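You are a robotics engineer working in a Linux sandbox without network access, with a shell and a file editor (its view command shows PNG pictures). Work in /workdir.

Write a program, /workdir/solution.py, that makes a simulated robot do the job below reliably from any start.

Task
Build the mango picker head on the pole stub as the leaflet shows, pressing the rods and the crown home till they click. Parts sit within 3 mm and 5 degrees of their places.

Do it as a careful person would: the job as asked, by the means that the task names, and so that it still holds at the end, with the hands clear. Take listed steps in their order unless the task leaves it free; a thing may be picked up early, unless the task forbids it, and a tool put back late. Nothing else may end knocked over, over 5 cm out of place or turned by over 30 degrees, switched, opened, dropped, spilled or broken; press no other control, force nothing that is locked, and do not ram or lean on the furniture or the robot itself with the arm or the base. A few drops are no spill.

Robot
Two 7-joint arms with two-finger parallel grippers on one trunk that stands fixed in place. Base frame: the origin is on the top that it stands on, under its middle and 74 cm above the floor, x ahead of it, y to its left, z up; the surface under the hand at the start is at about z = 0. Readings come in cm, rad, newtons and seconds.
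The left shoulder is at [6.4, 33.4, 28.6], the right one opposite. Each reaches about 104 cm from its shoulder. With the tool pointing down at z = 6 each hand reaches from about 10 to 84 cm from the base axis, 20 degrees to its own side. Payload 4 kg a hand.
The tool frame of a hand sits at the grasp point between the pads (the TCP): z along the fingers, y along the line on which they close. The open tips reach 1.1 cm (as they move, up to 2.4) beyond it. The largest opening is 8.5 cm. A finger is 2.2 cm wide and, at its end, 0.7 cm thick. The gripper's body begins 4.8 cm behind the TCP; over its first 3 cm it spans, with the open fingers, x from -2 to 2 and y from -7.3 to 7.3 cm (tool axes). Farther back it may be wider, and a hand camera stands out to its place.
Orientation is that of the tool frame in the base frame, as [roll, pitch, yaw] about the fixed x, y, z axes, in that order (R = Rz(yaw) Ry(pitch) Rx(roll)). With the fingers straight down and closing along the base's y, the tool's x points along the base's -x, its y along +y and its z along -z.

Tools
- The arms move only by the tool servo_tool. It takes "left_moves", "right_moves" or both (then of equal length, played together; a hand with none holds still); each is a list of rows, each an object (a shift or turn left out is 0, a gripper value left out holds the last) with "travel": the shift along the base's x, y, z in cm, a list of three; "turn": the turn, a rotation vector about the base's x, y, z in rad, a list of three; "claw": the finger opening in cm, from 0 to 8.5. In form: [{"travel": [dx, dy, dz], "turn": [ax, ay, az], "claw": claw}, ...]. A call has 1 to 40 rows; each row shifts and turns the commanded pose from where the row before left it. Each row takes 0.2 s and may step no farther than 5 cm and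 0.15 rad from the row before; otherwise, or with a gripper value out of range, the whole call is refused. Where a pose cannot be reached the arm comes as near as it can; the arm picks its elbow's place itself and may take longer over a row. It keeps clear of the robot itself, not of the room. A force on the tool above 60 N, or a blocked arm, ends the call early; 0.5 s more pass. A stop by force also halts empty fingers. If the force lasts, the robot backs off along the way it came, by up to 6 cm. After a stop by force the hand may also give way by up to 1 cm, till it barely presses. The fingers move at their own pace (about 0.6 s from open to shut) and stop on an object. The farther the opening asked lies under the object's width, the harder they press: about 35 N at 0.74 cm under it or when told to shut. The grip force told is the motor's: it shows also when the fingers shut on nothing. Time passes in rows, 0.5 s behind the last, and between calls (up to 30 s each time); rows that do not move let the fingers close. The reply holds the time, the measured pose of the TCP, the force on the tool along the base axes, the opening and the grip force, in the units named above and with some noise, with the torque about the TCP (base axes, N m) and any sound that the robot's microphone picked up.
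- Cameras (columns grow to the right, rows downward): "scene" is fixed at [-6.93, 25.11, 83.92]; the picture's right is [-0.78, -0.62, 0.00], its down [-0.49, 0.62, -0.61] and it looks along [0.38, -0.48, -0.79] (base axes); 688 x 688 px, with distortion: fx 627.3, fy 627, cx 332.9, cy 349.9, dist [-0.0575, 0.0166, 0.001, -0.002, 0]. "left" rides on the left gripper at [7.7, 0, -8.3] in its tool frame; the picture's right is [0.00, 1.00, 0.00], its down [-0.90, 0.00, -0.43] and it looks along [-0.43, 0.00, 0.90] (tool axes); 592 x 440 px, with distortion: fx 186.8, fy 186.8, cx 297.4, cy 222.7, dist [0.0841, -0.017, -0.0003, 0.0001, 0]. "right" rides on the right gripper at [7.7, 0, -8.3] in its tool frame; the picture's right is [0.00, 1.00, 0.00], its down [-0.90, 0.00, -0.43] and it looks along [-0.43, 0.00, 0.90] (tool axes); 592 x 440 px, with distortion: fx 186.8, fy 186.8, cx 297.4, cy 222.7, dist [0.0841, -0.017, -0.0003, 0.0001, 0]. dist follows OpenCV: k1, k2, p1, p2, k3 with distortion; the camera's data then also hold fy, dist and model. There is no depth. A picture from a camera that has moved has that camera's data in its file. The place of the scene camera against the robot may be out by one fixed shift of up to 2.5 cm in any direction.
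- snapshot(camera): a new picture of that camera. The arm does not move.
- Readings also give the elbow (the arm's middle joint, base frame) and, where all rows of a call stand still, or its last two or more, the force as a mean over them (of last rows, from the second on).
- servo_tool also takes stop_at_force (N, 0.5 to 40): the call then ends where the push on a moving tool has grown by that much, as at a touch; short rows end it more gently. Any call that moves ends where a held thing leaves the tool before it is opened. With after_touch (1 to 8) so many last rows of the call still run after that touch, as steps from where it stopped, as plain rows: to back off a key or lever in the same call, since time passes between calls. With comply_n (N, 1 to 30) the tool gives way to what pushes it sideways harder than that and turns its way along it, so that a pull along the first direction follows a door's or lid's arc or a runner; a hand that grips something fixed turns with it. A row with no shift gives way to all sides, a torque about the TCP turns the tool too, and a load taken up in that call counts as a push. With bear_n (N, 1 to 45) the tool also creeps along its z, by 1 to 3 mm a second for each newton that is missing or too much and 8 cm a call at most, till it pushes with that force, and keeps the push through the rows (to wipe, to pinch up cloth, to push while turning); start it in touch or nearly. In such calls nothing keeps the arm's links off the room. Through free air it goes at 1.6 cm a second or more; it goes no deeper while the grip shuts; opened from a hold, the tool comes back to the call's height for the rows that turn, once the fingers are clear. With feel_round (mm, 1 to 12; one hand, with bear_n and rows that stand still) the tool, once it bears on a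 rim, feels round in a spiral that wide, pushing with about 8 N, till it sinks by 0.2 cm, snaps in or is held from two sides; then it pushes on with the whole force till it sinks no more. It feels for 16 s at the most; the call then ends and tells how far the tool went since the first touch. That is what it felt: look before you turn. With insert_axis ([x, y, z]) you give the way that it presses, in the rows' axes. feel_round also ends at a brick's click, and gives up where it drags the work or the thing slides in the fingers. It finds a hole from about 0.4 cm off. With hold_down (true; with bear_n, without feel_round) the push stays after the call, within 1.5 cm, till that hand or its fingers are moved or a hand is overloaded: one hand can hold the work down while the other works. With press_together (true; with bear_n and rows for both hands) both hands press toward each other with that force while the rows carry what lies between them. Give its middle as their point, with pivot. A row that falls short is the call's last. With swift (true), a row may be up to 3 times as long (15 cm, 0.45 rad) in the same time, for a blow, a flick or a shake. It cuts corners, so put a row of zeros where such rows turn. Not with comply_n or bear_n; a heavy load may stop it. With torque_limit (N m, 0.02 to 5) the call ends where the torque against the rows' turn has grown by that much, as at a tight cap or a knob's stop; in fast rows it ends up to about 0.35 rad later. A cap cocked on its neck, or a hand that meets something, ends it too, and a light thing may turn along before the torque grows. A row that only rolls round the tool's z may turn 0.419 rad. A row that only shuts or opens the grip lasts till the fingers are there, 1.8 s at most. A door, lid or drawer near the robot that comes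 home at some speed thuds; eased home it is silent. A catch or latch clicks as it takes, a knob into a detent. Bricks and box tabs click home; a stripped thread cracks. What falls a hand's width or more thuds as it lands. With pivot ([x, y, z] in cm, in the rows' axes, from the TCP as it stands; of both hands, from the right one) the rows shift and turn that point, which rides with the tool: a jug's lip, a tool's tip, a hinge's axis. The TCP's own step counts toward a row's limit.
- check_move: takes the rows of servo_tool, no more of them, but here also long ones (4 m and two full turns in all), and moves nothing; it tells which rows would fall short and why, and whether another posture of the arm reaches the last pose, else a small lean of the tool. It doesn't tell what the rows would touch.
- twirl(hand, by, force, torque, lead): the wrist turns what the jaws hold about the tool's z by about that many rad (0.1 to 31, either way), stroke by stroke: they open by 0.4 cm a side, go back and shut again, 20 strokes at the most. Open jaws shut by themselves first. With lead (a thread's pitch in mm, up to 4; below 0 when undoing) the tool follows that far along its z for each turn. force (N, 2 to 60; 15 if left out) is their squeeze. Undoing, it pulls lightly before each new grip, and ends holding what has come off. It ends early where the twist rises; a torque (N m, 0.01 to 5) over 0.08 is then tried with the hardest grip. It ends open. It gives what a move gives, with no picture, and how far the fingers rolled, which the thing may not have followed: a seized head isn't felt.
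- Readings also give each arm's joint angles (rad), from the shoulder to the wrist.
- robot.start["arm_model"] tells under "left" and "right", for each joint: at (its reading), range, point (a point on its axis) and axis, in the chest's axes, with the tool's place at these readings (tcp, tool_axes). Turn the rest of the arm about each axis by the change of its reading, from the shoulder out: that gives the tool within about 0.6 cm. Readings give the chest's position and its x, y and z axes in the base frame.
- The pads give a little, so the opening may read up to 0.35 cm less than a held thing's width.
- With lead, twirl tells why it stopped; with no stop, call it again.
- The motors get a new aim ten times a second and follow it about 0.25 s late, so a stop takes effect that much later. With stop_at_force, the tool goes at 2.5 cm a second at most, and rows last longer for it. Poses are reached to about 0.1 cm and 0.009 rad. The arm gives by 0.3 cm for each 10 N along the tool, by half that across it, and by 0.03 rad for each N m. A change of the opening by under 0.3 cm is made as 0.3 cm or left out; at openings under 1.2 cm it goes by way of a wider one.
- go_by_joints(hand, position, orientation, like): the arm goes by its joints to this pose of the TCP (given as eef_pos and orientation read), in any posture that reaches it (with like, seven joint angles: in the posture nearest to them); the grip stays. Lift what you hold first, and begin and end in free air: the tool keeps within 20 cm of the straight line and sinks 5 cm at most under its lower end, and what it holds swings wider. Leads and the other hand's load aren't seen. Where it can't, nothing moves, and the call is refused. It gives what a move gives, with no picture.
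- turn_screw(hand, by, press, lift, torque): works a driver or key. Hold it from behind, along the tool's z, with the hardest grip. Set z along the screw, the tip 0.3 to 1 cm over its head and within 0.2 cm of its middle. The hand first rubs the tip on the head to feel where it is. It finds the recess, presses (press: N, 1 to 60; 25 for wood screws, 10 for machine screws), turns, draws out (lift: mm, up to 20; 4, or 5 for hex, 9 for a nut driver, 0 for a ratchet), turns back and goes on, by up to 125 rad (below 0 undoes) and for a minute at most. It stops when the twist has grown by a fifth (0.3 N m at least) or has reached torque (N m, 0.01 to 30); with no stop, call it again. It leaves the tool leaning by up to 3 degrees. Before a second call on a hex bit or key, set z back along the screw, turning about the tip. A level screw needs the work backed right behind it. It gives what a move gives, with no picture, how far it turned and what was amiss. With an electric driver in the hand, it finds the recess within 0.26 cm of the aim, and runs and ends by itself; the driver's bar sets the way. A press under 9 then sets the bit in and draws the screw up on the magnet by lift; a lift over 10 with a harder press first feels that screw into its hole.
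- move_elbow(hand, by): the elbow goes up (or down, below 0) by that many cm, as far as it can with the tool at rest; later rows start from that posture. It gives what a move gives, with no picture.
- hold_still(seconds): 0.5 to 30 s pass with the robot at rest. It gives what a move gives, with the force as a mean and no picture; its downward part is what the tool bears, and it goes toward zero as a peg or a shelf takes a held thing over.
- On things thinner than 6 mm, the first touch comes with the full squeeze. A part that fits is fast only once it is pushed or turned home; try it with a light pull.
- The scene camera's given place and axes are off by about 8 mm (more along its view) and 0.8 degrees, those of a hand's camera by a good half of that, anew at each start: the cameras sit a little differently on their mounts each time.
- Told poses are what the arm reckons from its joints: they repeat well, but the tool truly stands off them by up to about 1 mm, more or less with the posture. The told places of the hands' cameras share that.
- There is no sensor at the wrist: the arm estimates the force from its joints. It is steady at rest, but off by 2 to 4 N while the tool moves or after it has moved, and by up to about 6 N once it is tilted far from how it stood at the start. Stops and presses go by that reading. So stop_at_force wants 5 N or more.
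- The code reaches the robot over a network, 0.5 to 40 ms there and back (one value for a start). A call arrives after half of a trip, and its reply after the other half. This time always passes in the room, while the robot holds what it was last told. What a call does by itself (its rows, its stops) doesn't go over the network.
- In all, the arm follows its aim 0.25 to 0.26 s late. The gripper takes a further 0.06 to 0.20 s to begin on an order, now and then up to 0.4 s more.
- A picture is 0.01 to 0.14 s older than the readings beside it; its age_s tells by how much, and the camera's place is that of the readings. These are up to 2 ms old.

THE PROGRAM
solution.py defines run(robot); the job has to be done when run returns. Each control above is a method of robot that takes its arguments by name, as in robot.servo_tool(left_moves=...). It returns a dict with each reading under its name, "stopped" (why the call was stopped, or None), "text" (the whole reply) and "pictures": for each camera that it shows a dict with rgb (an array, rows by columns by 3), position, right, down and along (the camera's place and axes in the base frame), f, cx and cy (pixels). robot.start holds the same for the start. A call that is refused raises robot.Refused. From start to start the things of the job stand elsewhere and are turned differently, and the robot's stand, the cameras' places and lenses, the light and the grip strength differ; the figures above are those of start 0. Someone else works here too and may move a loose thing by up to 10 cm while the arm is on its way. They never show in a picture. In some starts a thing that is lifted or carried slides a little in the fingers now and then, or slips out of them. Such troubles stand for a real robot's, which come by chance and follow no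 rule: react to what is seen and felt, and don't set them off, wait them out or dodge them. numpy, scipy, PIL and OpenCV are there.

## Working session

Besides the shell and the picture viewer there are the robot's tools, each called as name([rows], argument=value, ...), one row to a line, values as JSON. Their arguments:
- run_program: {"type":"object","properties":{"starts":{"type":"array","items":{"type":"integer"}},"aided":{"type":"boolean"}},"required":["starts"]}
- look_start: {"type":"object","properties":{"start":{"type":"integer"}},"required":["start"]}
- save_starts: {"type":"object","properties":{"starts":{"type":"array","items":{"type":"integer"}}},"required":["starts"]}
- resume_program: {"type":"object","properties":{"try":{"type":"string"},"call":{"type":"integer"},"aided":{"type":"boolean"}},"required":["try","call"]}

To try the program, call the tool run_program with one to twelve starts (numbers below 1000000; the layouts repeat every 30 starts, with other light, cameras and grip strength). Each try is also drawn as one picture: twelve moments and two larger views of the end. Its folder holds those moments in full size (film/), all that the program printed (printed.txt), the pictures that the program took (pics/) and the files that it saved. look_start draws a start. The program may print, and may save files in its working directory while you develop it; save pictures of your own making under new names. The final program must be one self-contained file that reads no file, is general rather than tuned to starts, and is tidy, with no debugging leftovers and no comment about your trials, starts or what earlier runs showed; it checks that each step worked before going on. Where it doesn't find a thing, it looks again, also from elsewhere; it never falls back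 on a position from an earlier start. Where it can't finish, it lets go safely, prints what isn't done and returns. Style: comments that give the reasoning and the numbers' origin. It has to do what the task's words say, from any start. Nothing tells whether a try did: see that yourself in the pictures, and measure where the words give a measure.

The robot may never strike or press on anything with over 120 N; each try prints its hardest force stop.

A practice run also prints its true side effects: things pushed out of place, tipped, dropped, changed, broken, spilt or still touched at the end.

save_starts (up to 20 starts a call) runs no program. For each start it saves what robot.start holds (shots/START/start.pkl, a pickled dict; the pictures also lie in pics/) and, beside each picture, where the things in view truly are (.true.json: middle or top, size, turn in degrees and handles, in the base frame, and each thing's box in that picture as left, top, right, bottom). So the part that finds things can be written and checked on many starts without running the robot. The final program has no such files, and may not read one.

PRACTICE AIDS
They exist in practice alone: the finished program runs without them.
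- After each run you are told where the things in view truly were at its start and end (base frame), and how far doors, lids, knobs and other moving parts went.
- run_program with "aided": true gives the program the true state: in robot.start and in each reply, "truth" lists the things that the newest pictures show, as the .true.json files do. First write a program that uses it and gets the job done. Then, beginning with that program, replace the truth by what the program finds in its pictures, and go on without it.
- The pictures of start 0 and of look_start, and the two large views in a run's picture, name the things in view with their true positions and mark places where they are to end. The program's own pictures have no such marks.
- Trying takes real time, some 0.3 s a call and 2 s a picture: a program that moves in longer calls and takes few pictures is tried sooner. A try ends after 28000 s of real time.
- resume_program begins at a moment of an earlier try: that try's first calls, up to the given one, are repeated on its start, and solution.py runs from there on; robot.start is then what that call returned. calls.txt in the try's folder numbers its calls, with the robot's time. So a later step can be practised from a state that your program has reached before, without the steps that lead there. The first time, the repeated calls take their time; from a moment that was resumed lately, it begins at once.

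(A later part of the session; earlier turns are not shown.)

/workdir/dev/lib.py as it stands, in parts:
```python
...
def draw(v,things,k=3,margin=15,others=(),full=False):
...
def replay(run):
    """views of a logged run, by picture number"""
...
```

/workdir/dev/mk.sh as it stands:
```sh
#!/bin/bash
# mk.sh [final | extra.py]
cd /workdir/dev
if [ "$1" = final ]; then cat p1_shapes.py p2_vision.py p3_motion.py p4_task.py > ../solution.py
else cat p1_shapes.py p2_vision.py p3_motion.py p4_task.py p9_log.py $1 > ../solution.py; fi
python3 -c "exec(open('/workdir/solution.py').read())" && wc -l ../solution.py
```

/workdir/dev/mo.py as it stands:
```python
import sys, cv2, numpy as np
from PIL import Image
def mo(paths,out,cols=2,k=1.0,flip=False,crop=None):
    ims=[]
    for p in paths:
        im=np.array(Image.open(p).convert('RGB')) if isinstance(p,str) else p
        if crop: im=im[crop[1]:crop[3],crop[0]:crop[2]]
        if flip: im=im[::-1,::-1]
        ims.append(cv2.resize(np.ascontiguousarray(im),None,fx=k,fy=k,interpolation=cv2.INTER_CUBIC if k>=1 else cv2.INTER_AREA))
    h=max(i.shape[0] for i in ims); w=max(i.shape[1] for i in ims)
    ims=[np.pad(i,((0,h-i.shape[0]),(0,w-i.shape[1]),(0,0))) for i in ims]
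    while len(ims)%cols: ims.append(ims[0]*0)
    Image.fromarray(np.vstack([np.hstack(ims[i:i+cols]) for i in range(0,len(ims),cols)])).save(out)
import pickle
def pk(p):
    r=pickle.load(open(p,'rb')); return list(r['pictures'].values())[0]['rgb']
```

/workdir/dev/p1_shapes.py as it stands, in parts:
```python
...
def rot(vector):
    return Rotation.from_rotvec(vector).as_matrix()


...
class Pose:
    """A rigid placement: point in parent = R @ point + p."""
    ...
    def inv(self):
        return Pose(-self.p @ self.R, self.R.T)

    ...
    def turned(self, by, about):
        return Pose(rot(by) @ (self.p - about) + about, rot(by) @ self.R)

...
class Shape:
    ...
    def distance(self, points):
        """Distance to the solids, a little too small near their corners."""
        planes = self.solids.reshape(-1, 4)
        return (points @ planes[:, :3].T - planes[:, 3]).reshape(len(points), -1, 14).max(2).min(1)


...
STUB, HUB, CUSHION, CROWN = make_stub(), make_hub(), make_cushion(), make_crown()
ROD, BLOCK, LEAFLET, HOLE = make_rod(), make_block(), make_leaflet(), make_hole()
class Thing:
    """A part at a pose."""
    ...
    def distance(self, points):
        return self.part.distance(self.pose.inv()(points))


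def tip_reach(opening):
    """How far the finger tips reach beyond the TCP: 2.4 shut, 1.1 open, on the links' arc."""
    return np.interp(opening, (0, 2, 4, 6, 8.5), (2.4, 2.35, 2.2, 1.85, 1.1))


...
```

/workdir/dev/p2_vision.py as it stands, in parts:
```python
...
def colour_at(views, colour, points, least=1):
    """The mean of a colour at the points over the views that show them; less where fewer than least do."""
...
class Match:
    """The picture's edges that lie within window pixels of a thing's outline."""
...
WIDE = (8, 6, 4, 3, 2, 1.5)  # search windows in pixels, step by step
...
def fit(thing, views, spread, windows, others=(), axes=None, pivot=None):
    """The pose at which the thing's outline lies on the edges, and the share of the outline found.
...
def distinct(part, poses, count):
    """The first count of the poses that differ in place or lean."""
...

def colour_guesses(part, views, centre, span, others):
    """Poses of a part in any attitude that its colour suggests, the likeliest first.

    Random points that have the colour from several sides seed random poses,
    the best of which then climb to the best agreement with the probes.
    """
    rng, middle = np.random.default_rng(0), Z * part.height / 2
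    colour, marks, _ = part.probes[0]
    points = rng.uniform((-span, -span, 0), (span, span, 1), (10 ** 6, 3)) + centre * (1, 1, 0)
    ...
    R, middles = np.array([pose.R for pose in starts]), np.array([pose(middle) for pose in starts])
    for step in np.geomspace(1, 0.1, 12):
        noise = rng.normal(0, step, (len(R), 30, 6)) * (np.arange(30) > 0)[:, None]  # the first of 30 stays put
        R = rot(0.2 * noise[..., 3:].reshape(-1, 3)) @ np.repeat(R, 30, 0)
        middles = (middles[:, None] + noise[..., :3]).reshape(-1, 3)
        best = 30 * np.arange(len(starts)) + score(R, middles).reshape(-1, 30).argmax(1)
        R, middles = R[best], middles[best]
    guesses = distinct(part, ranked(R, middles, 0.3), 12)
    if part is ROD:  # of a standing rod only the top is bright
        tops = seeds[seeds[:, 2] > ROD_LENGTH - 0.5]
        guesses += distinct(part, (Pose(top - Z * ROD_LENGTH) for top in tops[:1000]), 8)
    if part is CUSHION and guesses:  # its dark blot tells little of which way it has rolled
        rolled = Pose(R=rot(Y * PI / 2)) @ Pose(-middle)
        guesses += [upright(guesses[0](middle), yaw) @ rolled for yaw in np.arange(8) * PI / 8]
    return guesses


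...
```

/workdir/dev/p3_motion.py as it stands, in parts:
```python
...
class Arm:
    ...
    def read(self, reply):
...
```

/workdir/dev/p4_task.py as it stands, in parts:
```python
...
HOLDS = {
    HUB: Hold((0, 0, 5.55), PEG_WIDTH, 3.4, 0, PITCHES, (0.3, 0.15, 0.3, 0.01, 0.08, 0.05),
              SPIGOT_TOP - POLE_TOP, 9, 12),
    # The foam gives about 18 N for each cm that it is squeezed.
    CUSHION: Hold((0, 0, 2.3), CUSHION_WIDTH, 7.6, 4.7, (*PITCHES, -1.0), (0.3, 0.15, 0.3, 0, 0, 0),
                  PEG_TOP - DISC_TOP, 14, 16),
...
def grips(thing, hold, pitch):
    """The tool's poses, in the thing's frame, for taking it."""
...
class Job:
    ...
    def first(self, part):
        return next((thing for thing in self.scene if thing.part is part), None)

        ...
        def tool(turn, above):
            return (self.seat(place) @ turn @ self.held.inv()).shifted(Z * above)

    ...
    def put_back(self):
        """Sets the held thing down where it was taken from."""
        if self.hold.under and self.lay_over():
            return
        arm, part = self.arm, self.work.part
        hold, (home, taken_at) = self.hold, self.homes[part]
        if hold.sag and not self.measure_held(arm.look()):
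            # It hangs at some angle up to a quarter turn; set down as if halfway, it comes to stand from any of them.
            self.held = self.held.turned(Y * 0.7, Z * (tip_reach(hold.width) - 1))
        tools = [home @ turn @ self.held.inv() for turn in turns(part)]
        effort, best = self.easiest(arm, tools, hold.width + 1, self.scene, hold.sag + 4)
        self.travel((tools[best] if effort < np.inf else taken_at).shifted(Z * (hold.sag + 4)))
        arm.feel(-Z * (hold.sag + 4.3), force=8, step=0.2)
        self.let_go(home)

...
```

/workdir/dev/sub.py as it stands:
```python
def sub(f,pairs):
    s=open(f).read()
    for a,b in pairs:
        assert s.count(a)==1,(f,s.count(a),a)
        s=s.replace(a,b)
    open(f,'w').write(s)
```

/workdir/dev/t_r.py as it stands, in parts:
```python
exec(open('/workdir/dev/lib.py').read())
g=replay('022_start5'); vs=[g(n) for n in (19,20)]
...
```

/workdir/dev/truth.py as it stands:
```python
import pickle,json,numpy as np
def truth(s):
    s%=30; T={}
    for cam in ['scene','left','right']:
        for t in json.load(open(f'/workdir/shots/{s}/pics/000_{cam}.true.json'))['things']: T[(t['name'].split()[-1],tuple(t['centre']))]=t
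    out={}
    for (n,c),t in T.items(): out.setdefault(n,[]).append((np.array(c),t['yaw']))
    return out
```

View /workdir/dev/a.png

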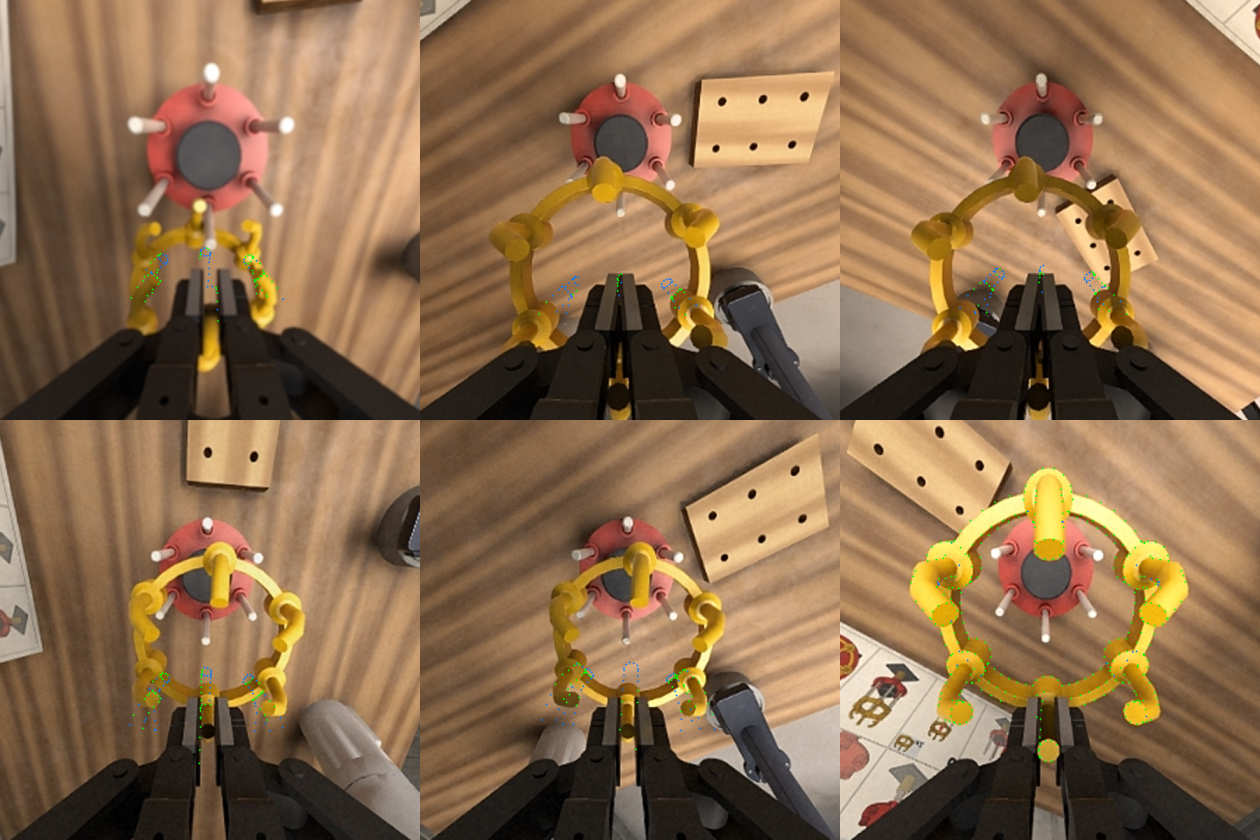

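```bash
cd /workdir/dev; cp p2_vision.py p2_v3.py; cat > /tmp/ed3.py <<'EOF'
import sys; sys.path.insert(0,'/workdir/dev')
from sub import sub
s=open('p2_vision.py').read()
a=s.index('def colour_guesses('); b=s.index('    if part is ROD:  # of a standing rod')
new='''def colour_climb(part, views, R, middles):
    """Of many poses, given by axes and middles, the best climb to agree with the probes; the likeliest come first."""
    rng, middle = np.random.default_rng(0), Z * part.height / 2

    def score(R, middles):
        total = 0
        for colour, probes, weight in part.probes:
            points = (probes - middle) @ R.transpose(0, 2, 1) + middles[:, None]
            values = colour_at(views, colour, points.reshape(-1, 3), min(len(views), 2)).reshape(len(R), -1)
            total = total + weight * (values * (points[..., 2] > -0.3)).mean(1)
        return total

    def ranked(R, middles, least):
        scores = score(R, middles)
        return (Pose(middles[k] - R[k] @ middle, R[k]) for k in np.argsort(-scores)[:1000] if scores[k] > least)

    starts = distinct(part, ranked(R, middles, -9), 60)
    R, middles = np.array([pose.R for pose in starts]), np.array([pose(middle) for pose in starts])
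    for step in np.geomspace(1, 0.1, 12):
        noise = rng.normal(0, step, (len(R), 30, 6)) * (np.arange(30) > 0)[:, None]  # the first of 30 stays put
        R = rot(0.2 * noise[..., 3:].reshape(-1, 3)) @ np.repeat(R, 30, 0)
        middles = (middles[:, None] + noise[..., :3]).reshape(-1, 3)
        best = 30 * np.arange(len(starts)) + score(R, middles).reshape(-1, 30).argmax(1)
        R, middles = R[best], middles[best]
    return distinct(part, ranked(R, middles, 0.3), 12)


def colour_guesses(part, views, centre, span, others):
    """Poses of a part in any attitude, seeded by random points that have its colour from several sides."""
    rng, middle = np.random.default_rng(0), Z * part.height / 2
    colour, marks, _ = part.probes[0]
    points = rng.uniform((-span, -span, 0), (span, span, 1), (10 ** 6, 3)) + centre * (1, 1, 0)
    points[:, 2] = 28 * points[:, 2] ** 2  # up to the top of the head, and densest on the table
    strength = colour_at(views, colour, points, 2)
    seeds = points[np.argsort(-strength)[:min(np.sum(strength > 0.4), 20000)]]
    for other in others:
        seeds = seeds[other.distance(seeds) > 0.15] if len(seeds) else seeds
    if not len(seeds):
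        return []
    R = Rotation.random(20000, 0).as_matrix()
    if part in (ROD, CUSHION):  # their outlines are the same either way up
        R[R[:, 2, 2] < 0, :, 1:] *= -1
    middles = rng.choice(seeds, len(R)) - (R @ (rng.choice(marks, len(R)) - middle)[..., None])[..., 0]
    guesses = colour_climb(part, views, R, middles)
'''
open('p2_vision.py','w').write(s[:a]+new+s[b:])
EOF
python3 /tmp/ed3.py; cat > t_sl.py <<'EOF'
exec(open('/workdir/dev/lib.py').read())
ims=[]
for run,n in (('013_start11',46),('018_start4',65),('018_start4',66),('025_start139',54),('025_start139',55),('025_start139',63)):
    v=replay(run)(n); hold=HOLDS[CROWN]; part=CROWN
    held=grips(Thing(CROWN,Pose()),hold,0)[0].inv()
    t=time.time(); res=[]
    P=Z*(tip_reach(hold.width)-1)
    rng=np.random.default_rng(0)
    turn=rot(rng.uniform((-.1,-1.9,-.3),(.1,.5,.3),(20000,3)))
    mid=turn@(held(Z*part.height/2)-P)+P+rng.uniform((-2,-.3,-2),(2,.3,4),(20000,3))
    gs=colour_climb(part,[v],v.tool.R@turn@held.R,v.tool(mid))
    for k,g in enumerate(gs):
        pose,q=fit(Thing(CROWN,g),[v],(0.7,0.7,0.7,0.1,0.1,0.1),WIDE)
        h=v.tool.inv()@pose
        res.append((q,k,h,Match(v,Thing(CROWN,pose),1.5).visible.mean()))
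    res.sort(key=lambda r:-r[0])
    print(run,n,round(time.time()-t,1))
    for q,k,h,vis in res[:4]: print('   ',round(q,2),k,'pad pt',h.inv()(P),'lean',round((v.tool@h).lean,2),'vis',round(vis,2))
    ims.append(draw(v,[Thing(CROWN,v.tool@res[0][2])],k=2,full=True)[100:700,300:900])
mo(ims,'/workdir/dev/a.png',3,0.7)
EOF
OMP_NUM_THREADS=1 python3 t_sl.py
```

```text
013_start11 46 1.5
    0.29 8 pad pt [ 2.04 -0.94  6.43] lean 0.97 vis 0.43
    0.28 0 pad pt [7.203 0.491 5.673] lean 1.36 vis 0.56
    0.27 1 pad pt [4.889 0.689 6.868] lean 1.18 vis 0.48
    0.25 7 pad pt [ 5.057 -1.61   6.178] lean 1.41 vis 0.44
018_start4 65 1.4
    0.24 2 pad pt [2.551 0.526 2.294] lean 0.91 vis 0.57
    0.22 3 pad pt [3.996 0.52  5.502] lean 0.79 vis 0.59
    0.21 0 pad pt [3.685 0.029 3.457] lean 0.88 vis 0.62
    0.2 1 pad pt [2.415 0.998 5.39 ] lean 0.57 vis 0.47
018_start4 66 1.5
    0.29 0 pad pt [1.442 0.232 6.368] lean 0.43 vis 0.48
    0.24 1 pad pt [3.889 0.284 3.326] lean 0.95 vis 0.6
    0.23 6 pad pt [3.639 0.112 9.32 ] lean 0.59 vis 0.51
    0.23 5 pad pt [2.7   1.461 0.219] lean 2.47 vis 0.37
025_start139 54 1.3
    0.42 0 pad pt [ 2.987 -0.112  7.025] lean 0.13 vis 0.6
    0.3 3 pad pt [ 5.988 -1.208  4.242] lean 0.6 vis 0.67
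    0.26 1 pad pt [6.101 0.57  0.678] lean 1.52 vis 0.6
    0.26 6 pad pt [ 8.222 -0.214  1.73 ] lean 1.63 vis 0.59
025_start139 55 1.3
    0.77 0 pad pt [ 2.438 -0.091  6.837] lean 0.04 vis 0.65
    0.31 4 pad pt [3.621 0.82  4.115] lean 0.42 vis 0.57
    0.31 8 pad pt [ 3.658 -0.087  6.19 ] lean 0.62 vis 0.57
    0.28 6 pad pt [4.657 0.178 5.484] lean 0.85 vis 0.63
025_start139 63 0.8
    0.73 0 pad pt [ 4.691 -0.242  3.213] lean 0.01 vis 0.65
    0.23 3 pad pt [ 3.27  -0.353  2.808] lean 0.96 vis 0.57
    0.21 2 pad pt [ 5.711 -0.904  0.772] lean 0.9 vis 0.67
    0.21 1 pad pt [5.56  2.868 3.116] lean 0.3 vis 0.63
```

View /workdir/dev/a.png

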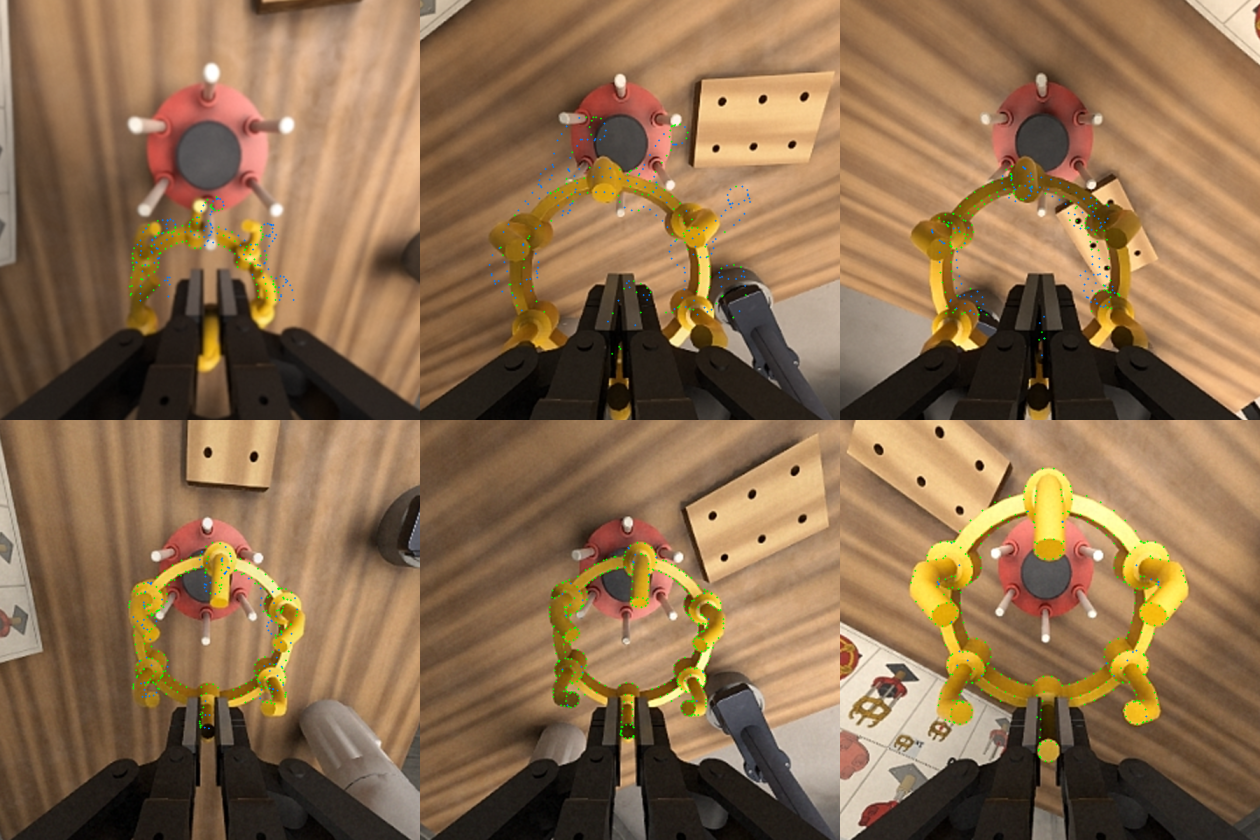

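```bash
cd /workdir/dev; cat > t_sl.py <<'EOF'
exec(open('/workdir/dev/lib.py').read())
import copy
ims=[]
for run,n in (('013_start11',46),('018_start4',65),('018_start4',66),('025_start139',54),('025_start139',55),('025_start139',63)):
    v=replay(run)(n); hold=HOLDS[CROWN]; part=copy.copy(CROWN)
    if len(sys.argv)>1: part.probes=part.probes[:2]
    held=grips(Thing(CROWN,Pose()),hold,0)[0].inv()
    t=time.time(); res=[]
    P=Z*(tip_reach(hold.width)-1)
    rng=np.random.default_rng(0)
    turn=rot(rng.uniform((-.1,-1.9,-.2),(.1,.3,.2),(20000,3)))
    mid=turn@(held(Z*part.height/2)-P)+P+rng.uniform((-3,-.3,-2),(2,.3,4),(20000,3))
    gs=colour_climb(part,[v],v.tool.R@turn@held.R,v.tool(mid))
    for k,g in enumerate(gs):
        pose=g; qs=[]
        for _ in range(3):
            pose,q=fit(Thing(CROWN,pose),[v],(1,1,1,0.2,0.2,0.2),WIDE); qs.append(round(q,2))
        h=v.tool.inv()@pose
        res.append((q,k,h,Match(v,Thing(CROWN,pose),1.5).visible.mean(),qs))
    res.sort(key=lambda r:-r[0])
    print(run,n,round(time.time()-t,1))
    for q,k,h,vis,qs in res[:3]: print('   ',qs,k,'pad pt',h.inv()(P),'lean',round((v.tool@h).lean,2),'vis',round(vis,2))
    ims.append(draw(v,[Thing(CROWN,v.tool@res[0][2])],k=2,full=True)[100:700,300:900])
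mo(ims,'/workdir/dev/a.png',3,0.7)
EOF
OMP_NUM_THREADS=1 python3 t_sl.py; OMP_NUM_THREADS=1 python3 t_sl.py 1
```

```text
013_start11 46 1.6
    [0.46, 0.45, 0.46] 1 pad pt [1.976 0.345 8.167] lean 0.84 vis 0.41
    [0.3, 0.27, 0.32] 6 pad pt [ 3.291 -0.001  6.343] lean 1.06 vis 0.47
    [0.27, 0.31, 0.29] 0 pad pt [6.809 0.408 5.815] lean 1.33 vis 0.55
018_start4 65 2.2
    [0.29, 0.28, 0.34] 0 pad pt [ 1.531 -0.225  4.982] lean 0.5 vis 0.45
    [0.23, 0.28, 0.28] 6 pad pt [1.989 0.502 3.348] lean 0.69 vis 0.51
    [0.22, 0.24, 0.25] 4 pad pt [3.504 0.858 1.861] lean 1.01 vis 0.61
018_start4 66 2.8
    [0.31, 0.34, 0.33] 0 pad pt [1.719 0.303 5.164] lean 0.5 vis 0.45
    [0.29, 0.29, 0.3] 1 pad pt [1.395 0.497 6.681] lean 0.39 vis 0.49
    [0.19, 0.25, 0.25] 6 pad pt [1.444 0.821 8.396] lean 0.38 vis 0.54
025_start139 54 2.0
    [0.39, 0.44, 0.56] 0 pad pt [ 2.742 -0.221  6.869] lean 0.08 vis 0.62
    [0.33, 0.32, 0.32] 1 pad pt [ 4.821 -0.075  6.644] lean 0.49 vis 0.58
    [0.3, 0.3, 0.31] 3 pad pt [ 3.23  -0.226  6.462] lean 0.53 vis 0.53
025_start139 55 1.8
    [0.77, 0.77, 0.77] 0 pad pt [ 2.439 -0.091  6.836] lean 0.04 vis 0.65
    [0.35, 0.36, 0.35] 1 pad pt [ 2.96  -0.724  7.781] lean 0.13 vis 0.64
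    [0.29, 0.3, 0.31] 6 pad pt [7.366 0.081 4.942] lean 1.02 vis 0.62
025_start139 63 1.2
    [0.73, 0.73, 0.73] 0 pad pt [ 4.691 -0.242  3.213] lean 0.01 vis 0.65
    [0.21, 0.25, 0.25] 2 pad pt [ 3.58  -0.274  2.824] lean 0.83 vis 0.6
    [0.23, 0.23, 0.21] 1 pad pt [ 5.486 -0.08   1.858] lean 0.75 vis 0.66
013_start11 46 1.9
    [0.33, 0.32, 0.33] 7 pad pt [ 2.343 -0.679  6.589] lean 1.07 vis 0.44
    [0.28, 0.3, 0.32] 1 pad pt [ 3.064 -0.56   8.911] lean 0.91 vis 0.48
    [0.3, 0.31, 0.31] 3 pad pt [8.222 0.341 0.987] lean 2.09 vis 0.47
018_start4 65 1.5
    [0.26, 0.27, 0.27] 1 pad pt [ 0.864 -0.339  5.334] lean 0.23 vis 0.47
    [0.24, 0.25, 0.24] 0 pad pt [3.74  0.126 3.145] lean 0.89 vis 0.61
    [0.17, 0.2, 0.21] 4 pad pt [4.783 0.139 4.673] lean 0.91 vis 0.6
018_start4 66 2.0
    [0.68, 0.69, 0.68] 0 pad pt [0.952 0.357 3.758] lean 0.42 vis 0.38
    [0.31, 0.32, 0.3] 1 pad pt [1.724 0.237 5.901] lean 0.48 vis 0.49
    [0.21, 0.24, 0.26] 2 pad pt [ 3.57  -0.212  3.43 ] lean 0.89 vis 0.6
025_start139 54 1.7
    [0.37, 0.4, 0.39] 0 pad pt [ 3.646 -0.137  6.704] lean 0.23 vis 0.55
    [0.3, 0.31, 0.31] 1 pad pt [4.254 0.027 6.997] lean 0.3 vis 0.58
    [0.26, 0.28, 0.28] 3 pad pt [5.093 2.46  5.516] lean 0.5 vis 0.65
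025_start139 55 1.4
    [0.77, 0.77, 0.77] 0 pad pt [ 2.439 -0.091  6.836] lean 0.04 vis 0.65
    [0.32, 0.36, 0.35] 1 pad pt [4.498 0.077 7.618] lean 0.33 vis 0.6
    [0.25, 0.26, 0.29] 4 pad pt [6.18  0.181 4.322] lean 1.02 vis 0.62
025_start139 63 0.7
    [0.31, 0.37, 0.36] 0 pad pt [ 5.223 -0.321  4.082] lean 0.08 vis 0.62
    [0.22, 0.25, 0.23] 1 pad pt [ 5.441 -0.091  2.179] lean 0.67 vis 0.67
```

```bash
cd /workdir/dev; cp p2_v3.py p2_vision.py; cat > /tmp/ed4.py <<'EOF'
import sys; sys.path.insert(0,'/workdir/dev')
from sub import sub
sub('p4_task.py',[('''            # It hangs at some angle up to a quarter turn; set down as if halfway, it comes to stand from any of them.
            self.held = self.held.turned(Y * 0.7, Z * (tip_reach(hold.width) - 1))''','''            # Its weight swings it down by up to 1.3 rad; set down as if halfway, it comes to stand from any angle.
            self.held = self.held.turned(-Y * 0.6, Z * (tip_reach(hold.width) - 1))''')])
EOF
python3 /tmp/ed4.py; ./mk.sh
```

```text
1746 ../solution.py
```

run_program(starts=[139,140,141,142,143,144,145,146,147,148,149])

```text
start 139: the program ran to its end; ended at 484 s after 279 calls; force stops 0; side effects: none; picture: runs/026_start139/film.png
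truly, at the start (base frame, cm): picker hub middle [18.5, 19.5, 3.0], turned 113.0 degrees; fruit cushion middle [47.5, 2.7, 1.6], turned -157.0 degrees; basket rod middle [23.6, -7.5, 6.3], turned -94.0 degrees; basket rod middle [23.3, -12.5, 6.3], turned -94.0 degrees; basket rod middle [23.0, -17.5, 6.3], turned -94.0 degrees; basket rod middle [29.1, -7.8, 6.3], turned -94.0 degrees; basket rod middle [28.8, -12.8, 6.3], turned -94.0 degrees; basket rod middle [28.4, -17.8, 6.3], turned -94.0 degrees; finger crown middle [33.5, 36.8, 3.5], turned 61.0 degrees; rod block middle [26.0, -12.6, 1.7], turned -94.0 degrees; leaflet middle [64.8, -2.8, 13.3], turned -95.0 degrees
truly, at the end (base frame, cm): picker hub middle [29.0, 5.0, 8.0], turned 90.0 degrees; fruit cushion middle [29.0, 5.0, 10.6], turned -173.0 degrees; basket rod middle [33.2, 7.3, 14.5], turned -158.0 degrees; basket rod middle [28.9, 0.2, 14.5], turned -40.0 degrees; basket rod middle [24.8, 7.4, 14.5], turned -152.0 degrees; basket rod middle [33.1, 2.5, 14.5], turned -46.0 degrees; basket rod middle [24.8, 2.6, 14.5], turned -47.0 degrees; basket rod middle [29.0, 9.8, 14.5], turned -87.0 degrees; finger crown middle [29.0, 5.0, 22.3], turned 150.0 degrees
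Mishap with the crown: stopped in row 5 (left hand): the held thing left the tool; the commanded pose is now the measured one
found crown: ([33.9, 34.9, 3.4], 0) 
The picker head is built; the six rods and the crown clicked.
calls 279 pics 59 cpu 28

start 140: the program ran to its end; ended at 465 s after 276 calls; force stops 0; side effects: none; picture: runs/026_start140/film.png
truly, at the start (base frame, cm): picker hub middle [16.4, 7.2, 3.0], turned 82.0 degrees; fruit cushion middle [22.3, -5.6, 1.6], turned -26.0 degrees; basket rod middle [36.6, -12.9, 6.3], turned -81.0 degrees; basket rod middle [37.4, -17.8, 6.3], turned -81.0 degrees; basket rod middle [38.2, -22.7, 6.3], turned -81.0 degrees; basket rod middle [42.1, -12.0, 6.3], turned -81.0 degrees; basket rod middle [42.9, -16.9, 6.3], turned -81.0 degrees; basket rod middle [43.6, -21.9, 6.3], turned -81.0 degrees; finger crown middle [36.6, 17.4, 3.5], turned 70.0 degrees; rod block middle [40.1, -17.4, 1.7], turned -81.0 degrees; leaflet middle [69.3, 8.6, 13.3], turned -87.0 degrees
truly, at the end (base frame, cm): picker hub middle [34.0, 0.0, 8.0], turned 90.0 degrees; fruit cushion middle [33.9, 0.0, 10.6], turned -25.0 degrees; basket rod middle [38.1, 2.4, 14.5], turned 0.0 degrees; basket rod middle [34.0, -4.8, 14.5], turned -30.0 degrees; basket rod middle [29.8, 2.4, 14.5], turned 29.0 degrees; basket rod middle [38.1, -2.4, 14.5], turned -76.0 degrees; basket rod middle [29.8, -2.4, 14.5], turned 45.0 degrees; basket rod middle [34.0, 4.8, 14.5], turned -74.0 degrees; finger crown middle [34.0, 0.0, 22.3], turned 90.0 degrees; rod block middle [40.1, -17.4, 1.7], turned -81.0 degrees
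Mishap with the hub: stopped in row 6 (right hand): the held thing left the tool; the commanded pose is now the measured one
found hub: ([21.2, 9.2, 3.2], 38) 
The picker head is built; the six rods and the crown clicked.
calls 276 pics 58 cpu 34

start 141: the program ran to its end; ended at 432 s after 272 calls; force stops 0; side effects: none; picture: runs/026_start141/film.png
truly, at the start (base frame, cm): picker hub middle [27.3, -1.9, 3.0], turned -40.0 degrees; fruit cushion middle [46.3, -5.5, 1.6], turned -22.0 degrees; basket rod middle [44.5, -23.1, 6.3], turned -109.0 degrees; basket rod middle [42.9, -27.8, 6.3], turned -109.0 degrees; basket rod middle [41.3, -32.5, 6.3], turned -109.0 degrees; basket rod middle [49.7, -24.9, 6.3], turned -109.0 degrees; basket rod middle [48.1, -29.6, 6.3], turned -109.0 degrees; basket rod middle [46.5, -34.3, 6.3], turned -109.0 degrees; finger crown middle [23.3, 14.3, 3.5], turned 90.0 degrees; rod block middle [45.5, -28.7, 1.7], turned -109.0 degrees; leaflet middle [66.0, -1.6, 13.3], turned -89.0 degrees
truly, at the end (base frame, cm): picker hub middle [34.0, -10.0, 8.0], turned -30.0 degrees; fruit cushion middle [34.0, -10.0, 10.6], turned -8.0 degrees; basket rod middle [38.1, -7.6, 14.5], turned 166.0 degrees; basket rod middle [34.0, -14.8, 14.5], turned -46.0 degrees; basket rod middle [29.8, -7.6, 14.5], turned 32.0 degrees; basket rod middle [38.1, -12.4, 14.5], turned -78.0 degrees; basket rod middle [29.8, -12.4, 14.5], turned -44.0 degrees; basket rod middle [34.0, -5.2, 14.5], turned -104.0 degrees; finger crown middle [34.0, -10.0, 22.3], turned 90.0 degrees; rod block middle [45.5, -28.7, 1.7], turned -109.0 degrees
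The picker head is built; the six rods and the crown clicked.
calls 272 pics 53 cpu 17

start 142: the program ran to its end; ended at 416 s after 256 calls; force stops 0; side effects: none; picture: runs/026_start142/film.png
truly, at the start (base frame, cm): picker hub middle [27.1, -2.5, 3.0], turned -31.0 degrees; fruit cushion middle [38.0, 12.2, 1.6], turned 21.0 degrees; basket rod middle [43.3, -10.9, 6.3], turned -87.0 degrees; basket rod middle [43.5, -15.9, 6.3], turned -87.0 degrees; basket rod middle [43.8, -20.9, 6.3], turned -87.0 degrees; basket rod middle [48.8, -10.6, 6.3], turned -87.0 degrees; basket rod middle [49.0, -15.6, 6.3], turned -87.0 degrees; basket rod middle [49.3, -20.6, 6.3], turned -87.0 degrees; finger crown middle [22.5, 15.0, 3.5], turned 21.0 degrees; rod block middle [46.3, -15.7, 1.7], turned -87.0 degrees; leaflet middle [65.8, 2.2, 13.3], turned -90.0 degrees
truly, at the end (base frame, cm): picker hub middle [34.0, 0.0, 8.0], turned -30.0 degrees; fruit cushion middle [33.9, 0.0, 10.6], turned 37.0 degrees; basket rod middle [38.1, 2.4, 14.5], turned 0.0 degrees; basket rod middle [34.0, -4.8, 14.5], turned -31.0 degrees; basket rod middle [29.8, 2.4, 14.5], turned 30.0 degrees; basket rod middle [38.1, -2.4, 14.5], turned -76.0 degrees; basket rod middle [29.8, -2.4, 14.5], turned 46.0 degrees; basket rod middle [33.9, 4.8, 14.5], turned -90.0 degrees; finger crown middle [34.0, 0.0, 22.3], turned 30.0 degrees; rod block middle [46.3, -15.7, 1.7], turned -87.0 degrees
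The picker head is built; the six rods and the crown clicked.
calls 256 pics 52 cpu 17

start 143: the program ran to its end; ended at 456 s after 275 calls; force stops 0; side effects: none; picture: runs/026_start143/film.png
truly, at the start (base frame, cm): picker hub middle [16.0, -1.6, 3.0], turned 143.0 degrees; fruit cushion middle [9.1, -16.4, 1.6], turned -127.0 degrees; basket rod middle [23.6, -19.3, 6.3], turned -107.0 degrees; basket rod middle [22.1, -24.1, 6.3], turned -107.0 degrees; basket rod middle [20.6, -28.9, 6.3], turned -107.0 degrees; basket rod middle [28.8, -20.9, 6.3], turned -107.0 degrees; basket rod middle [27.4, -25.7, 6.3], turned -107.0 degrees; basket rod middle [25.9, -30.5, 6.3], turned -107.0 degrees; finger crown middle [27.9, 22.5, 3.5], turned 176.0 degrees; leaflet middle [58.4, -9.4, 13.3], turned -84.0 degrees; rod block middle [24.7, -24.9, 1.7], turned -107.0 degrees
truly, at the end (base frame, cm): picker hub middle [24.0, -5.0, 8.0], turned 150.0 degrees; fruit cushion middle [24.0, -5.0, 10.6], turned -99.0 degrees; basket rod middle [28.1, -2.6, 14.5], turned 165.0 degrees; basket rod middle [23.9, -9.8, 14.5], turned -45.0 degrees; basket rod middle [19.8, -2.6, 14.5], turned 179.0 degrees; basket rod middle [28.1, -7.4, 14.5], turned -60.0 degrees; basket rod middle [19.8, -7.4, 14.5], turned -136.0 degrees; basket rod middle [24.0, -0.2, 14.5], turned -105.0 degrees; finger crown middle [24.0, -5.0, 22.3], turned 150.0 degrees; leaflet middle [58.4, -9.4, 13.3], turned -84.0 degrees; rod block middle [24.7, -24.8, 1.7], turned -107.0 degrees
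Mishap with the crown: stopped in row 5 (right hand): the held thing left the tool; the commanded pose is now the measured one
found crown: ([28.1, 20.7, 3.5], 0) 
The picker head is built; the six rods and the crown clicked.
calls 275 pics 55 cpu 27

start 144: the program ran to its end; ended at 436 s after 262 calls; force stops 0; side effects: none; picture: runs/026_start144/film.png
truly, at the start (base frame, cm): picker hub middle [47.0, 15.9, 3.0], turned 62.0 degrees; fruit cushion middle [65.9, 14.1, 1.6], turned 147.0 degrees; basket rod middle [53.0, -8.8, 6.3], turned 169.0 degrees; basket rod middle [48.1, -7.9, 6.3], turned 169.0 degrees; basket rod middle [43.2, -6.9, 6.3], turned 169.0 degrees; basket rod middle [52.0, -14.2, 6.3], turned 169.0 degrees; basket rod middle [47.1, -13.3, 6.3], turned 169.0 degrees; basket rod middle [42.2, -12.3, 6.3], turned 169.0 degrees; finger crown middle [82.6, -8.3, 3.5], turned 14.0 degrees; leaflet middle [55.8, -31.5, 13.3], turned 179.0 degrees; rod block middle [47.6, -10.6, 1.7], turned 169.0 degrees
truly, at the end (base frame, cm): picker hub middle [55.0, 1.0, 8.0], turned 60.0 degrees; fruit cushion middle [55.0, 1.0, 10.6], turned 116.0 degrees; basket rod middle [59.8, 1.0, 14.5], turned -180.0 degrees; basket rod middle [52.6, 5.2, 14.5], turned -45.0 degrees; basket rod middle [52.6, -3.1, 14.5], turned -165.0 degrees; basket rod middle [57.4, 5.2, 14.5], turned -75.0 degrees; basket rod middle [50.2, 1.0, 14.5], turned -121.0 degrees; basket rod middle [57.4, -3.1, 14.5], turned -105.0 degrees; finger crown middle [55.0, 1.0, 22.3], turned 0.0 degrees; leaflet middle [55.8, -31.5, 13.3], turned 179.0 degrees; rod block middle [47.4, -10.6, 1.7], turned 169.0 degrees
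The picker head is built; the six rods and the crown clicked.
calls 262 pics 49 cpu 17

start 145: the program ran to its end; ended at 481 s after 273 calls; force stops 0; side effects: none; picture: runs/026_start145/film.png
truly, at the start (base frame, cm): picker hub middle [13.6, -13.7, 3.0], turned 169.0 degrees; fruit cushion middle [45.9, -7.2, 1.6], turned 76.0 degrees; basket rod middle [38.0, -26.8, 6.3], turned -97.0 degrees; basket rod middle [37.4, -31.8, 6.3], turned -97.0 degrees; basket rod middle [36.7, -36.7, 6.3], turned -97.0 degrees; basket rod middle [43.5, -27.5, 6.3], turned -97.0 degrees; basket rod middle [42.8, -32.5, 6.3], turned -97.0 degrees; basket rod middle [42.2, -37.4, 6.3], turned -97.0 degrees; finger crown middle [39.9, 10.9, 3.5], turned -144.0 degrees; leaflet middle [64.0, -23.8, 13.3], turned -100.0 degrees; rod block middle [40.1, -32.1, 1.7], turned -97.0 degrees
truly, at the end (base frame, cm): picker hub middle [34.0, -15.0, 8.0], turned -150.0 degrees; fruit cushion middle [34.0, -15.0, 10.6], turned 61.0 degrees; basket rod middle [38.1, -12.6, 14.5], turned -164.0 degrees; basket rod middle [34.0, -19.8, 14.5], turned -32.0 degrees; basket rod middle [29.8, -12.6, 14.5], turned 29.0 degrees; basket rod middle [38.1, -17.4, 14.5], turned -60.0 degrees; basket rod middle [29.8, -17.4, 14.5], turned -120.0 degrees; basket rod middle [34.0, -10.2, 14.5], turned -72.0 degrees; finger crown middle [34.0, -15.0, 22.3], turned -150.0 degrees; rod block middle [40.1, -32.1, 1.7], turned -97.0 degrees; leaflet middle [64.0, -23.8, 13.3], turned -100.0 degrees
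Mishap with the hub: stopped in row 8 (left hand): the held thing left the tool; the commanded pose is now the measured one
found hub: ([22.9, -14.9, 3.0], 0) 
The picker head is built; the six rods and the crown clicked.
calls 273 pics 57 cpu 34

start 146: the program ran to its end; ended at 454 s after 273 calls; force stops 0; side effects: none; picture: runs/026_start146/film.png
truly, at the start (base frame, cm): picker hub middle [14.2, 2.4, 3.0], turned -178.0 degrees; fruit cushion middle [49.8, 0.5, 1.6], turned -111.0 degrees; basket rod middle [38.1, -24.8, 6.3], turned -65.0 degrees; basket rod middle [40.2, -29.3, 6.3], turned -65.0 degrees; basket rod middle [42.3, -33.8, 6.3], turned -65.0 degrees; basket rod middle [43.1, -22.5, 6.3], turned -65.0 degrees; basket rod middle [45.2, -27.0, 6.3], turned -65.0 degrees; basket rod middle [47.3, -31.5, 6.3], turned -65.0 degrees; finger crown middle [40.2, 25.8, 3.5], turned 173.0 degrees; rod block middle [42.7, -28.2, 1.7], turned -65.0 degrees; leaflet middle [68.3, -11.1, 13.3], turned -87.0 degrees
truly, at the end (base frame, cm): picker hub middle [34.0, -10.0, 8.0], turned -150.0 degrees; fruit cushion middle [34.0, -10.0, 10.6], turned -96.0 degrees; basket rod middle [38.2, -7.6, 14.5], turned -149.0 degrees; basket rod middle [34.0, -14.8, 14.5], turned -30.0 degrees; basket rod middle [29.8, -7.6, 14.5], turned 21.0 degrees; basket rod middle [38.2, -12.4, 14.5], turned -74.0 degrees; basket rod middle [29.8, -12.4, 14.5], turned 44.0 degrees; basket rod middle [34.0, -5.2, 14.5], turned -60.0 degrees; finger crown middle [34.0, -10.0, 22.3], turned 150.0 degrees; rod block middle [42.7, -28.2, 1.7], turned -65.0 degrees
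Mishap with the crown: stopped in row 16 (right hand): the held thing left the tool; the commanded pose is now the measured one
found crown: ([33.9, -0.8, 3.5], 0) 
The picker head is built; the six rods and the crown clicked.
calls 273 pics 57 cpu 28

start 147: the program ran to its end; ended at 419 s after 247 calls; force stops 0; side effects: none; picture: runs/026_start147/film.png
truly, at the start (base frame, cm): picker hub middle [28.6, 7.5, 3.0], turned 77.0 degrees; fruit cushion middle [46.7, -13.4, 1.6], turned -145.0 degrees; basket rod middle [21.7, -20.0, 6.3], turned -110.0 degrees; basket rod middle [20.0, -24.7, 6.3], turned -110.0 degrees; basket rod middle [18.3, -29.4, 6.3], turned -110.0 degrees; basket rod middle [26.9, -21.8, 6.3], turned -110.0 degrees; basket rod middle [25.2, -26.5, 6.3], turned -110.0 degrees; basket rod middle [23.5, -31.2, 6.3], turned -110.0 degrees; finger crown middle [22.5, 25.6, 3.5], turned -139.0 degrees; leaflet middle [65.7, -21.1, 13.3], turned -81.0 degrees
truly, at the end (base frame, cm): picker hub middle [34.0, -10.0, 8.0], turned 90.0 degrees; fruit cushion middle [33.9, -10.0, 10.6], turned -161.0 degrees; basket rod middle [38.1, -7.6, 14.5], turned -165.0 degrees; basket rod middle [34.0, -14.8, 14.5], turned -60.0 degrees; basket rod middle [29.8, -7.6, 14.5], turned 180.0 degrees; basket rod middle [38.1, -12.4, 14.5], turned -59.0 degrees; basket rod middle [29.8, -12.4, 14.5], turned -135.0 degrees; basket rod middle [34.0, -5.2, 14.5], turned -104.0 degrees; finger crown middle [34.0, -10.0, 22.3], turned -150.0 degrees; rod block middle [22.6, -25.6, 1.7], turned -110.0 degrees; leaflet middle [65.7, -21.1, 13.3], turned -81.0 degrees
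The picker head is built; the six rods and the crown clicked.
calls 247 pics 49 cpu 17

start 148: the program ran to its end; ended at 427 s after 254 calls; force stops 0; side effects: none; picture: runs/026_start148/film.png
truly, at the start (base frame, cm): picker hub middle [16.1, -6.5, 3.0], turned 56.0 degrees; fruit cushion middle [39.8, 5.7, 1.6], turned 119.0 degrees; basket rod middle [26.6, -32.1, 6.3], turned -115.0 degrees; basket rod middle [24.5, -36.6, 6.3], turned -115.0 degrees; basket rod middle [22.4, -41.2, 6.3], turned -115.0 degrees; basket rod middle [31.6, -34.4, 6.3], turned -115.0 degrees; basket rod middle [29.5, -38.9, 6.3], turned -115.0 degrees; basket rod middle [27.4, -43.5, 6.3], turned -115.0 degrees; finger crown middle [37.0, 20.7, 3.5], turned -30.0 degrees; leaflet middle [65.0, -13.2, 13.3], turned -81.0 degrees; rod block middle [27.0, -37.8, 1.7], turned -115.0 degrees
truly, at the end (base frame, cm): picker hub middle [34.0, -15.0, 8.0], turned 90.0 degrees; fruit cushion middle [33.9, -15.0, 10.6], turned 106.0 degrees; basket rod middle [38.1, -12.6, 14.5], turned -90.0 degrees; basket rod middle [34.0, -19.8, 14.5], turned -104.0 degrees; basket rod middle [29.8, -12.6, 14.5], turned -46.0 degrees; basket rod middle [38.1, -17.4, 14.5], turned -90.0 degrees; basket rod middle [29.8, -17.4, 14.5], turned -136.0 degrees; basket rod middle [34.0, -10.2, 14.5], turned -119.0 degrees; finger crown middle [34.0, -15.0, 22.3], turned -30.0 degrees; leaflet middle [65.0, -13.2, 13.3], turned -81.0 degrees; rod block middle [27.0, -37.8, 1.7], turned -115.0 degrees
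The picker head is built; the six rods and the crown clicked.
calls 254 pics 50 cpu 17

start 149: the program ran to its end; ended at 437 s after 251 calls; force stops 0; side effects: none; picture: runs/026_start149/film.png
truly, at the start (base frame, cm): picker hub middle [18.1, 18.1, 3.0], turned 169.0 degrees; fruit cushion middle [43.1, -12.9, 1.6], turned 135.0 degrees; basket rod middle [21.6, -22.4, 6.3], turned -103.0 degrees; basket rod middle [20.5, -27.3, 6.3], turned -103.0 degrees; basket rod middle [19.3, -32.2, 6.3], turned -103.0 degrees; basket rod middle [26.9, -23.6, 6.3], turned -103.0 degrees; basket rod middle [25.8, -28.5, 6.3], turned -103.0 degrees; basket rod middle [24.7, -33.4, 6.3], turned -103.0 degrees; finger crown middle [35.7, 28.1, 3.5], turned 165.0 degrees; leaflet middle [64.0, -16.1, 13.3], turned -95.0 degrees; rod block middle [23.1, -27.9, 1.7], turned -103.0 degrees
truly, at the end (base frame, cm): picker hub middle [29.0, -5.0, 8.0], turned 150.0 degrees; fruit cushion middle [29.0, -5.1, 10.6], turned 165.0 degrees; basket rod middle [28.9, -9.8, 14.5], turned -60.0 degrees; basket rod middle [24.8, -2.6, 14.5], turned -166.0 degrees; basket rod middle [33.1, -7.4, 14.5], turned -45.0 degrees; basket rod middle [24.8, -7.4, 14.5], turned -135.0 degrees; finger crown middle [29.0, -5.0, 22.3], turned 90.0 degrees
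The picker head is built; the six rods and the crown clicked.
calls 251 pics 49 cpu 17
```

```bash
cd /workdir; grep -H "^found crown\|^found rod\|^Stopped" runs/01[6-9]*/log.txt runs/02[0-6]*/log.txt | sed 's/runs.//; s/.log.txt//' | grep -v "02[1-3]_" | cut -c1-150; grep -h "INJECT drop of crown" runs/*/log.txt
```

```text
016_start11:found rod: ([25.9, -18.0, 0.4], 90)  | err [-0.21, -0.04, 0.0] dyaw -0.0 tilt 90 z [-0.1, 0.9]
016_start11:found rod: ([32.1, -25.4, 5.5], 1)  | err [-0.05, -0.02, 0.01] dyaw -0.0 tilt 0 z [0.0, 11.0]
016_start17:found rod: ([24.6, -18.7, 6.1], 1)  | err [0.02, 0.24, -0.18] dyaw -0.0 tilt 0 z [0.8, 11.8]
016_start17:found rod: ([21.5, -12.1, 6.2], 0)  | err [-0.04, -0.03, -0.09] dyaw -0.0 tilt 0 z [0.8, 11.8]
016_start17:found crown: ([47.0, -4.0, 3.4], 0)  | err [0.06, -0.08, -0.05] dyaw -0.3 tilt 0 z [0.0, 6.9]
016_start29:found rod: ([21.1, -30.4, 3.9], 90)  | err [0.08, 0.07, 0.1] dyaw 0.0 tilt 90 z [3.2, 4.4]
016_start29:found rod: ([21.1, -30.4, 4.0], 90)  | err [0.11, 0.09, 0.16] dyaw -0.0 tilt 90 z [3.2, 4.4]
016_start29:found rod: ([20.7, -27.6, 6.3], 7)  | err [0.19, 0.12, 0.0] dyaw 0.0 tilt 6 z [0.8, 11.8]
016_start29:found rod: ([35.7, -5.8, 0.4], 90)  | err [-0.16, 0.12, 0.0] dyaw 0.0 tilt 90 z [0.0, 0.9]
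016_start29:found crown: ([37.0, 19.4, 3.4], 0)  | err [-0.17, 0.1, -0.05] dyaw 0.2 tilt 0 z [0.0, 6.9]
016_start7:found rod: ([51.8, 18.6, 0.4], 90)  | err [-0.09, -0.05, 0.0] dyaw 0.0 tilt 90 z [-0.1, 0.9]
016_start7:found rod: ([38.6, -0.1, 0.4], 90)  | err [0.05, -0.01, 0.0] dyaw 0.0 tilt 90 z [-0.1, 0.9]
016_start7:found crown: ([29.4, 20.3, 3.4], 0)  | err [-0.22, -0.04, -0.05] dyaw 0.2 tilt 0 z [0.0, 6.9]
018_start0:found rod: ([26.0, 2.4, 0.4], 90)  | err [0.04, -0.25, 0.0] dyaw 0.0 tilt 90 z [0.0, 0.9]
018_start29:Stopped: the hub could not be fitted in 6 tries. Not fitted: hub, cushion, rod, rod, rod, rod, rod, rod, crown
018_start3:found rod: ([25.3, -12.1, 0.4], 90)  | err [-0.14, -0.16, 0.0] dyaw -0.0 tilt 90 z [-0.1, 0.9]
018_start3:found rod: ([25.2, -12.0, 0.4], 90)  | err [-0.16, -0.14, 0.0] dyaw 0.0 tilt 90 z [-0.1, 0.9]
018_start3:found rod: ([16.1, -2.9, 4.0], 89)  | err [-0.11, -0.37, 0.15] dyaw 0.0 tilt 90 z [3.3, 4.3]
018_start3:found rod: ([16.1, -2.8, 4.0], 90)  | err [-0.09, -0.35, 0.16] dyaw 0.0 tilt 90 z [3.3, 4.3]
018_start3:found rod: ([25.3, -12.0, 0.4], 90)  | err [-0.15, -0.14, 0.0] dyaw 0.0 tilt 90 z [-0.1, 0.9]
018_start3:found rod: ([16.3, -2.9, 4.0], 90)  | err [-0.17, -0.33, 0.17] dyaw 0.0 tilt 90 z [3.2, 4.4]
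018_start3:found rod: ([25.2, -12.0, 0.4], 90)  | err [-0.16, -0.15, 0.0] dyaw -0.0 tilt 90 z [-0.1, 0.9]
018_start3:found rod: ([16.3, -3.0, 4.0], 91)  | err [-0.18, -0.38, 0.19] dyaw -0.0 tilt 90 z [3.2, 4.4]
018_start3:found rod: ([25.3, -12.0, 0.4], 90)  | err [-0.14, -0.11, 0.0] dyaw 0.0 tilt 90 z [-0.1, 0.9]
018_start3:Stopped: the rod could not be fitted in 6 tries. Not fitted: rod, rod, crown
018_start4:found crown: ([35.4, 28.1, 3.4], 0)  | err [-0.24, 0.07, -0.05] dyaw 0.2 tilt 0 z [0.0, 6.9]
018_start5:Stopped: the hub could not be fitted in 6 tries. Not fitted: hub, cushion, rod, rod, rod, rod, rod, rod, crown
018_start6:found rod: ([18.6, 5.0, 0.4], 90)  | err [-0.0, -0.13, 0.0] dyaw -0.0 tilt 90 z [-0.1, 0.9]
019_start29:Stopped: the cushion could not be fitted in 6 tries. Not fitted: cushion
019_start5:Stopped: the hub could not be fitted in 6 tries. Not fitted: hub, cushion
025_start139:found crown: ([27.7, 43.7, 3.4], 0) 
026_start139:found crown: ([33.9, 34.9, 3.4], 0) 
026_start143:found crown: ([28.1, 20.7, 3.5], 0) 
026_start146:found crown: ([33.9, -0.8, 3.5], 0) 
!! INJECT drop of crown at row 6/21 #195
!! INJECT drop of crown at row 10/18 #324
!! INJECT drop of crown at row 14/30 #335
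!! INJECT drop of crown at row 0/20 #280
```

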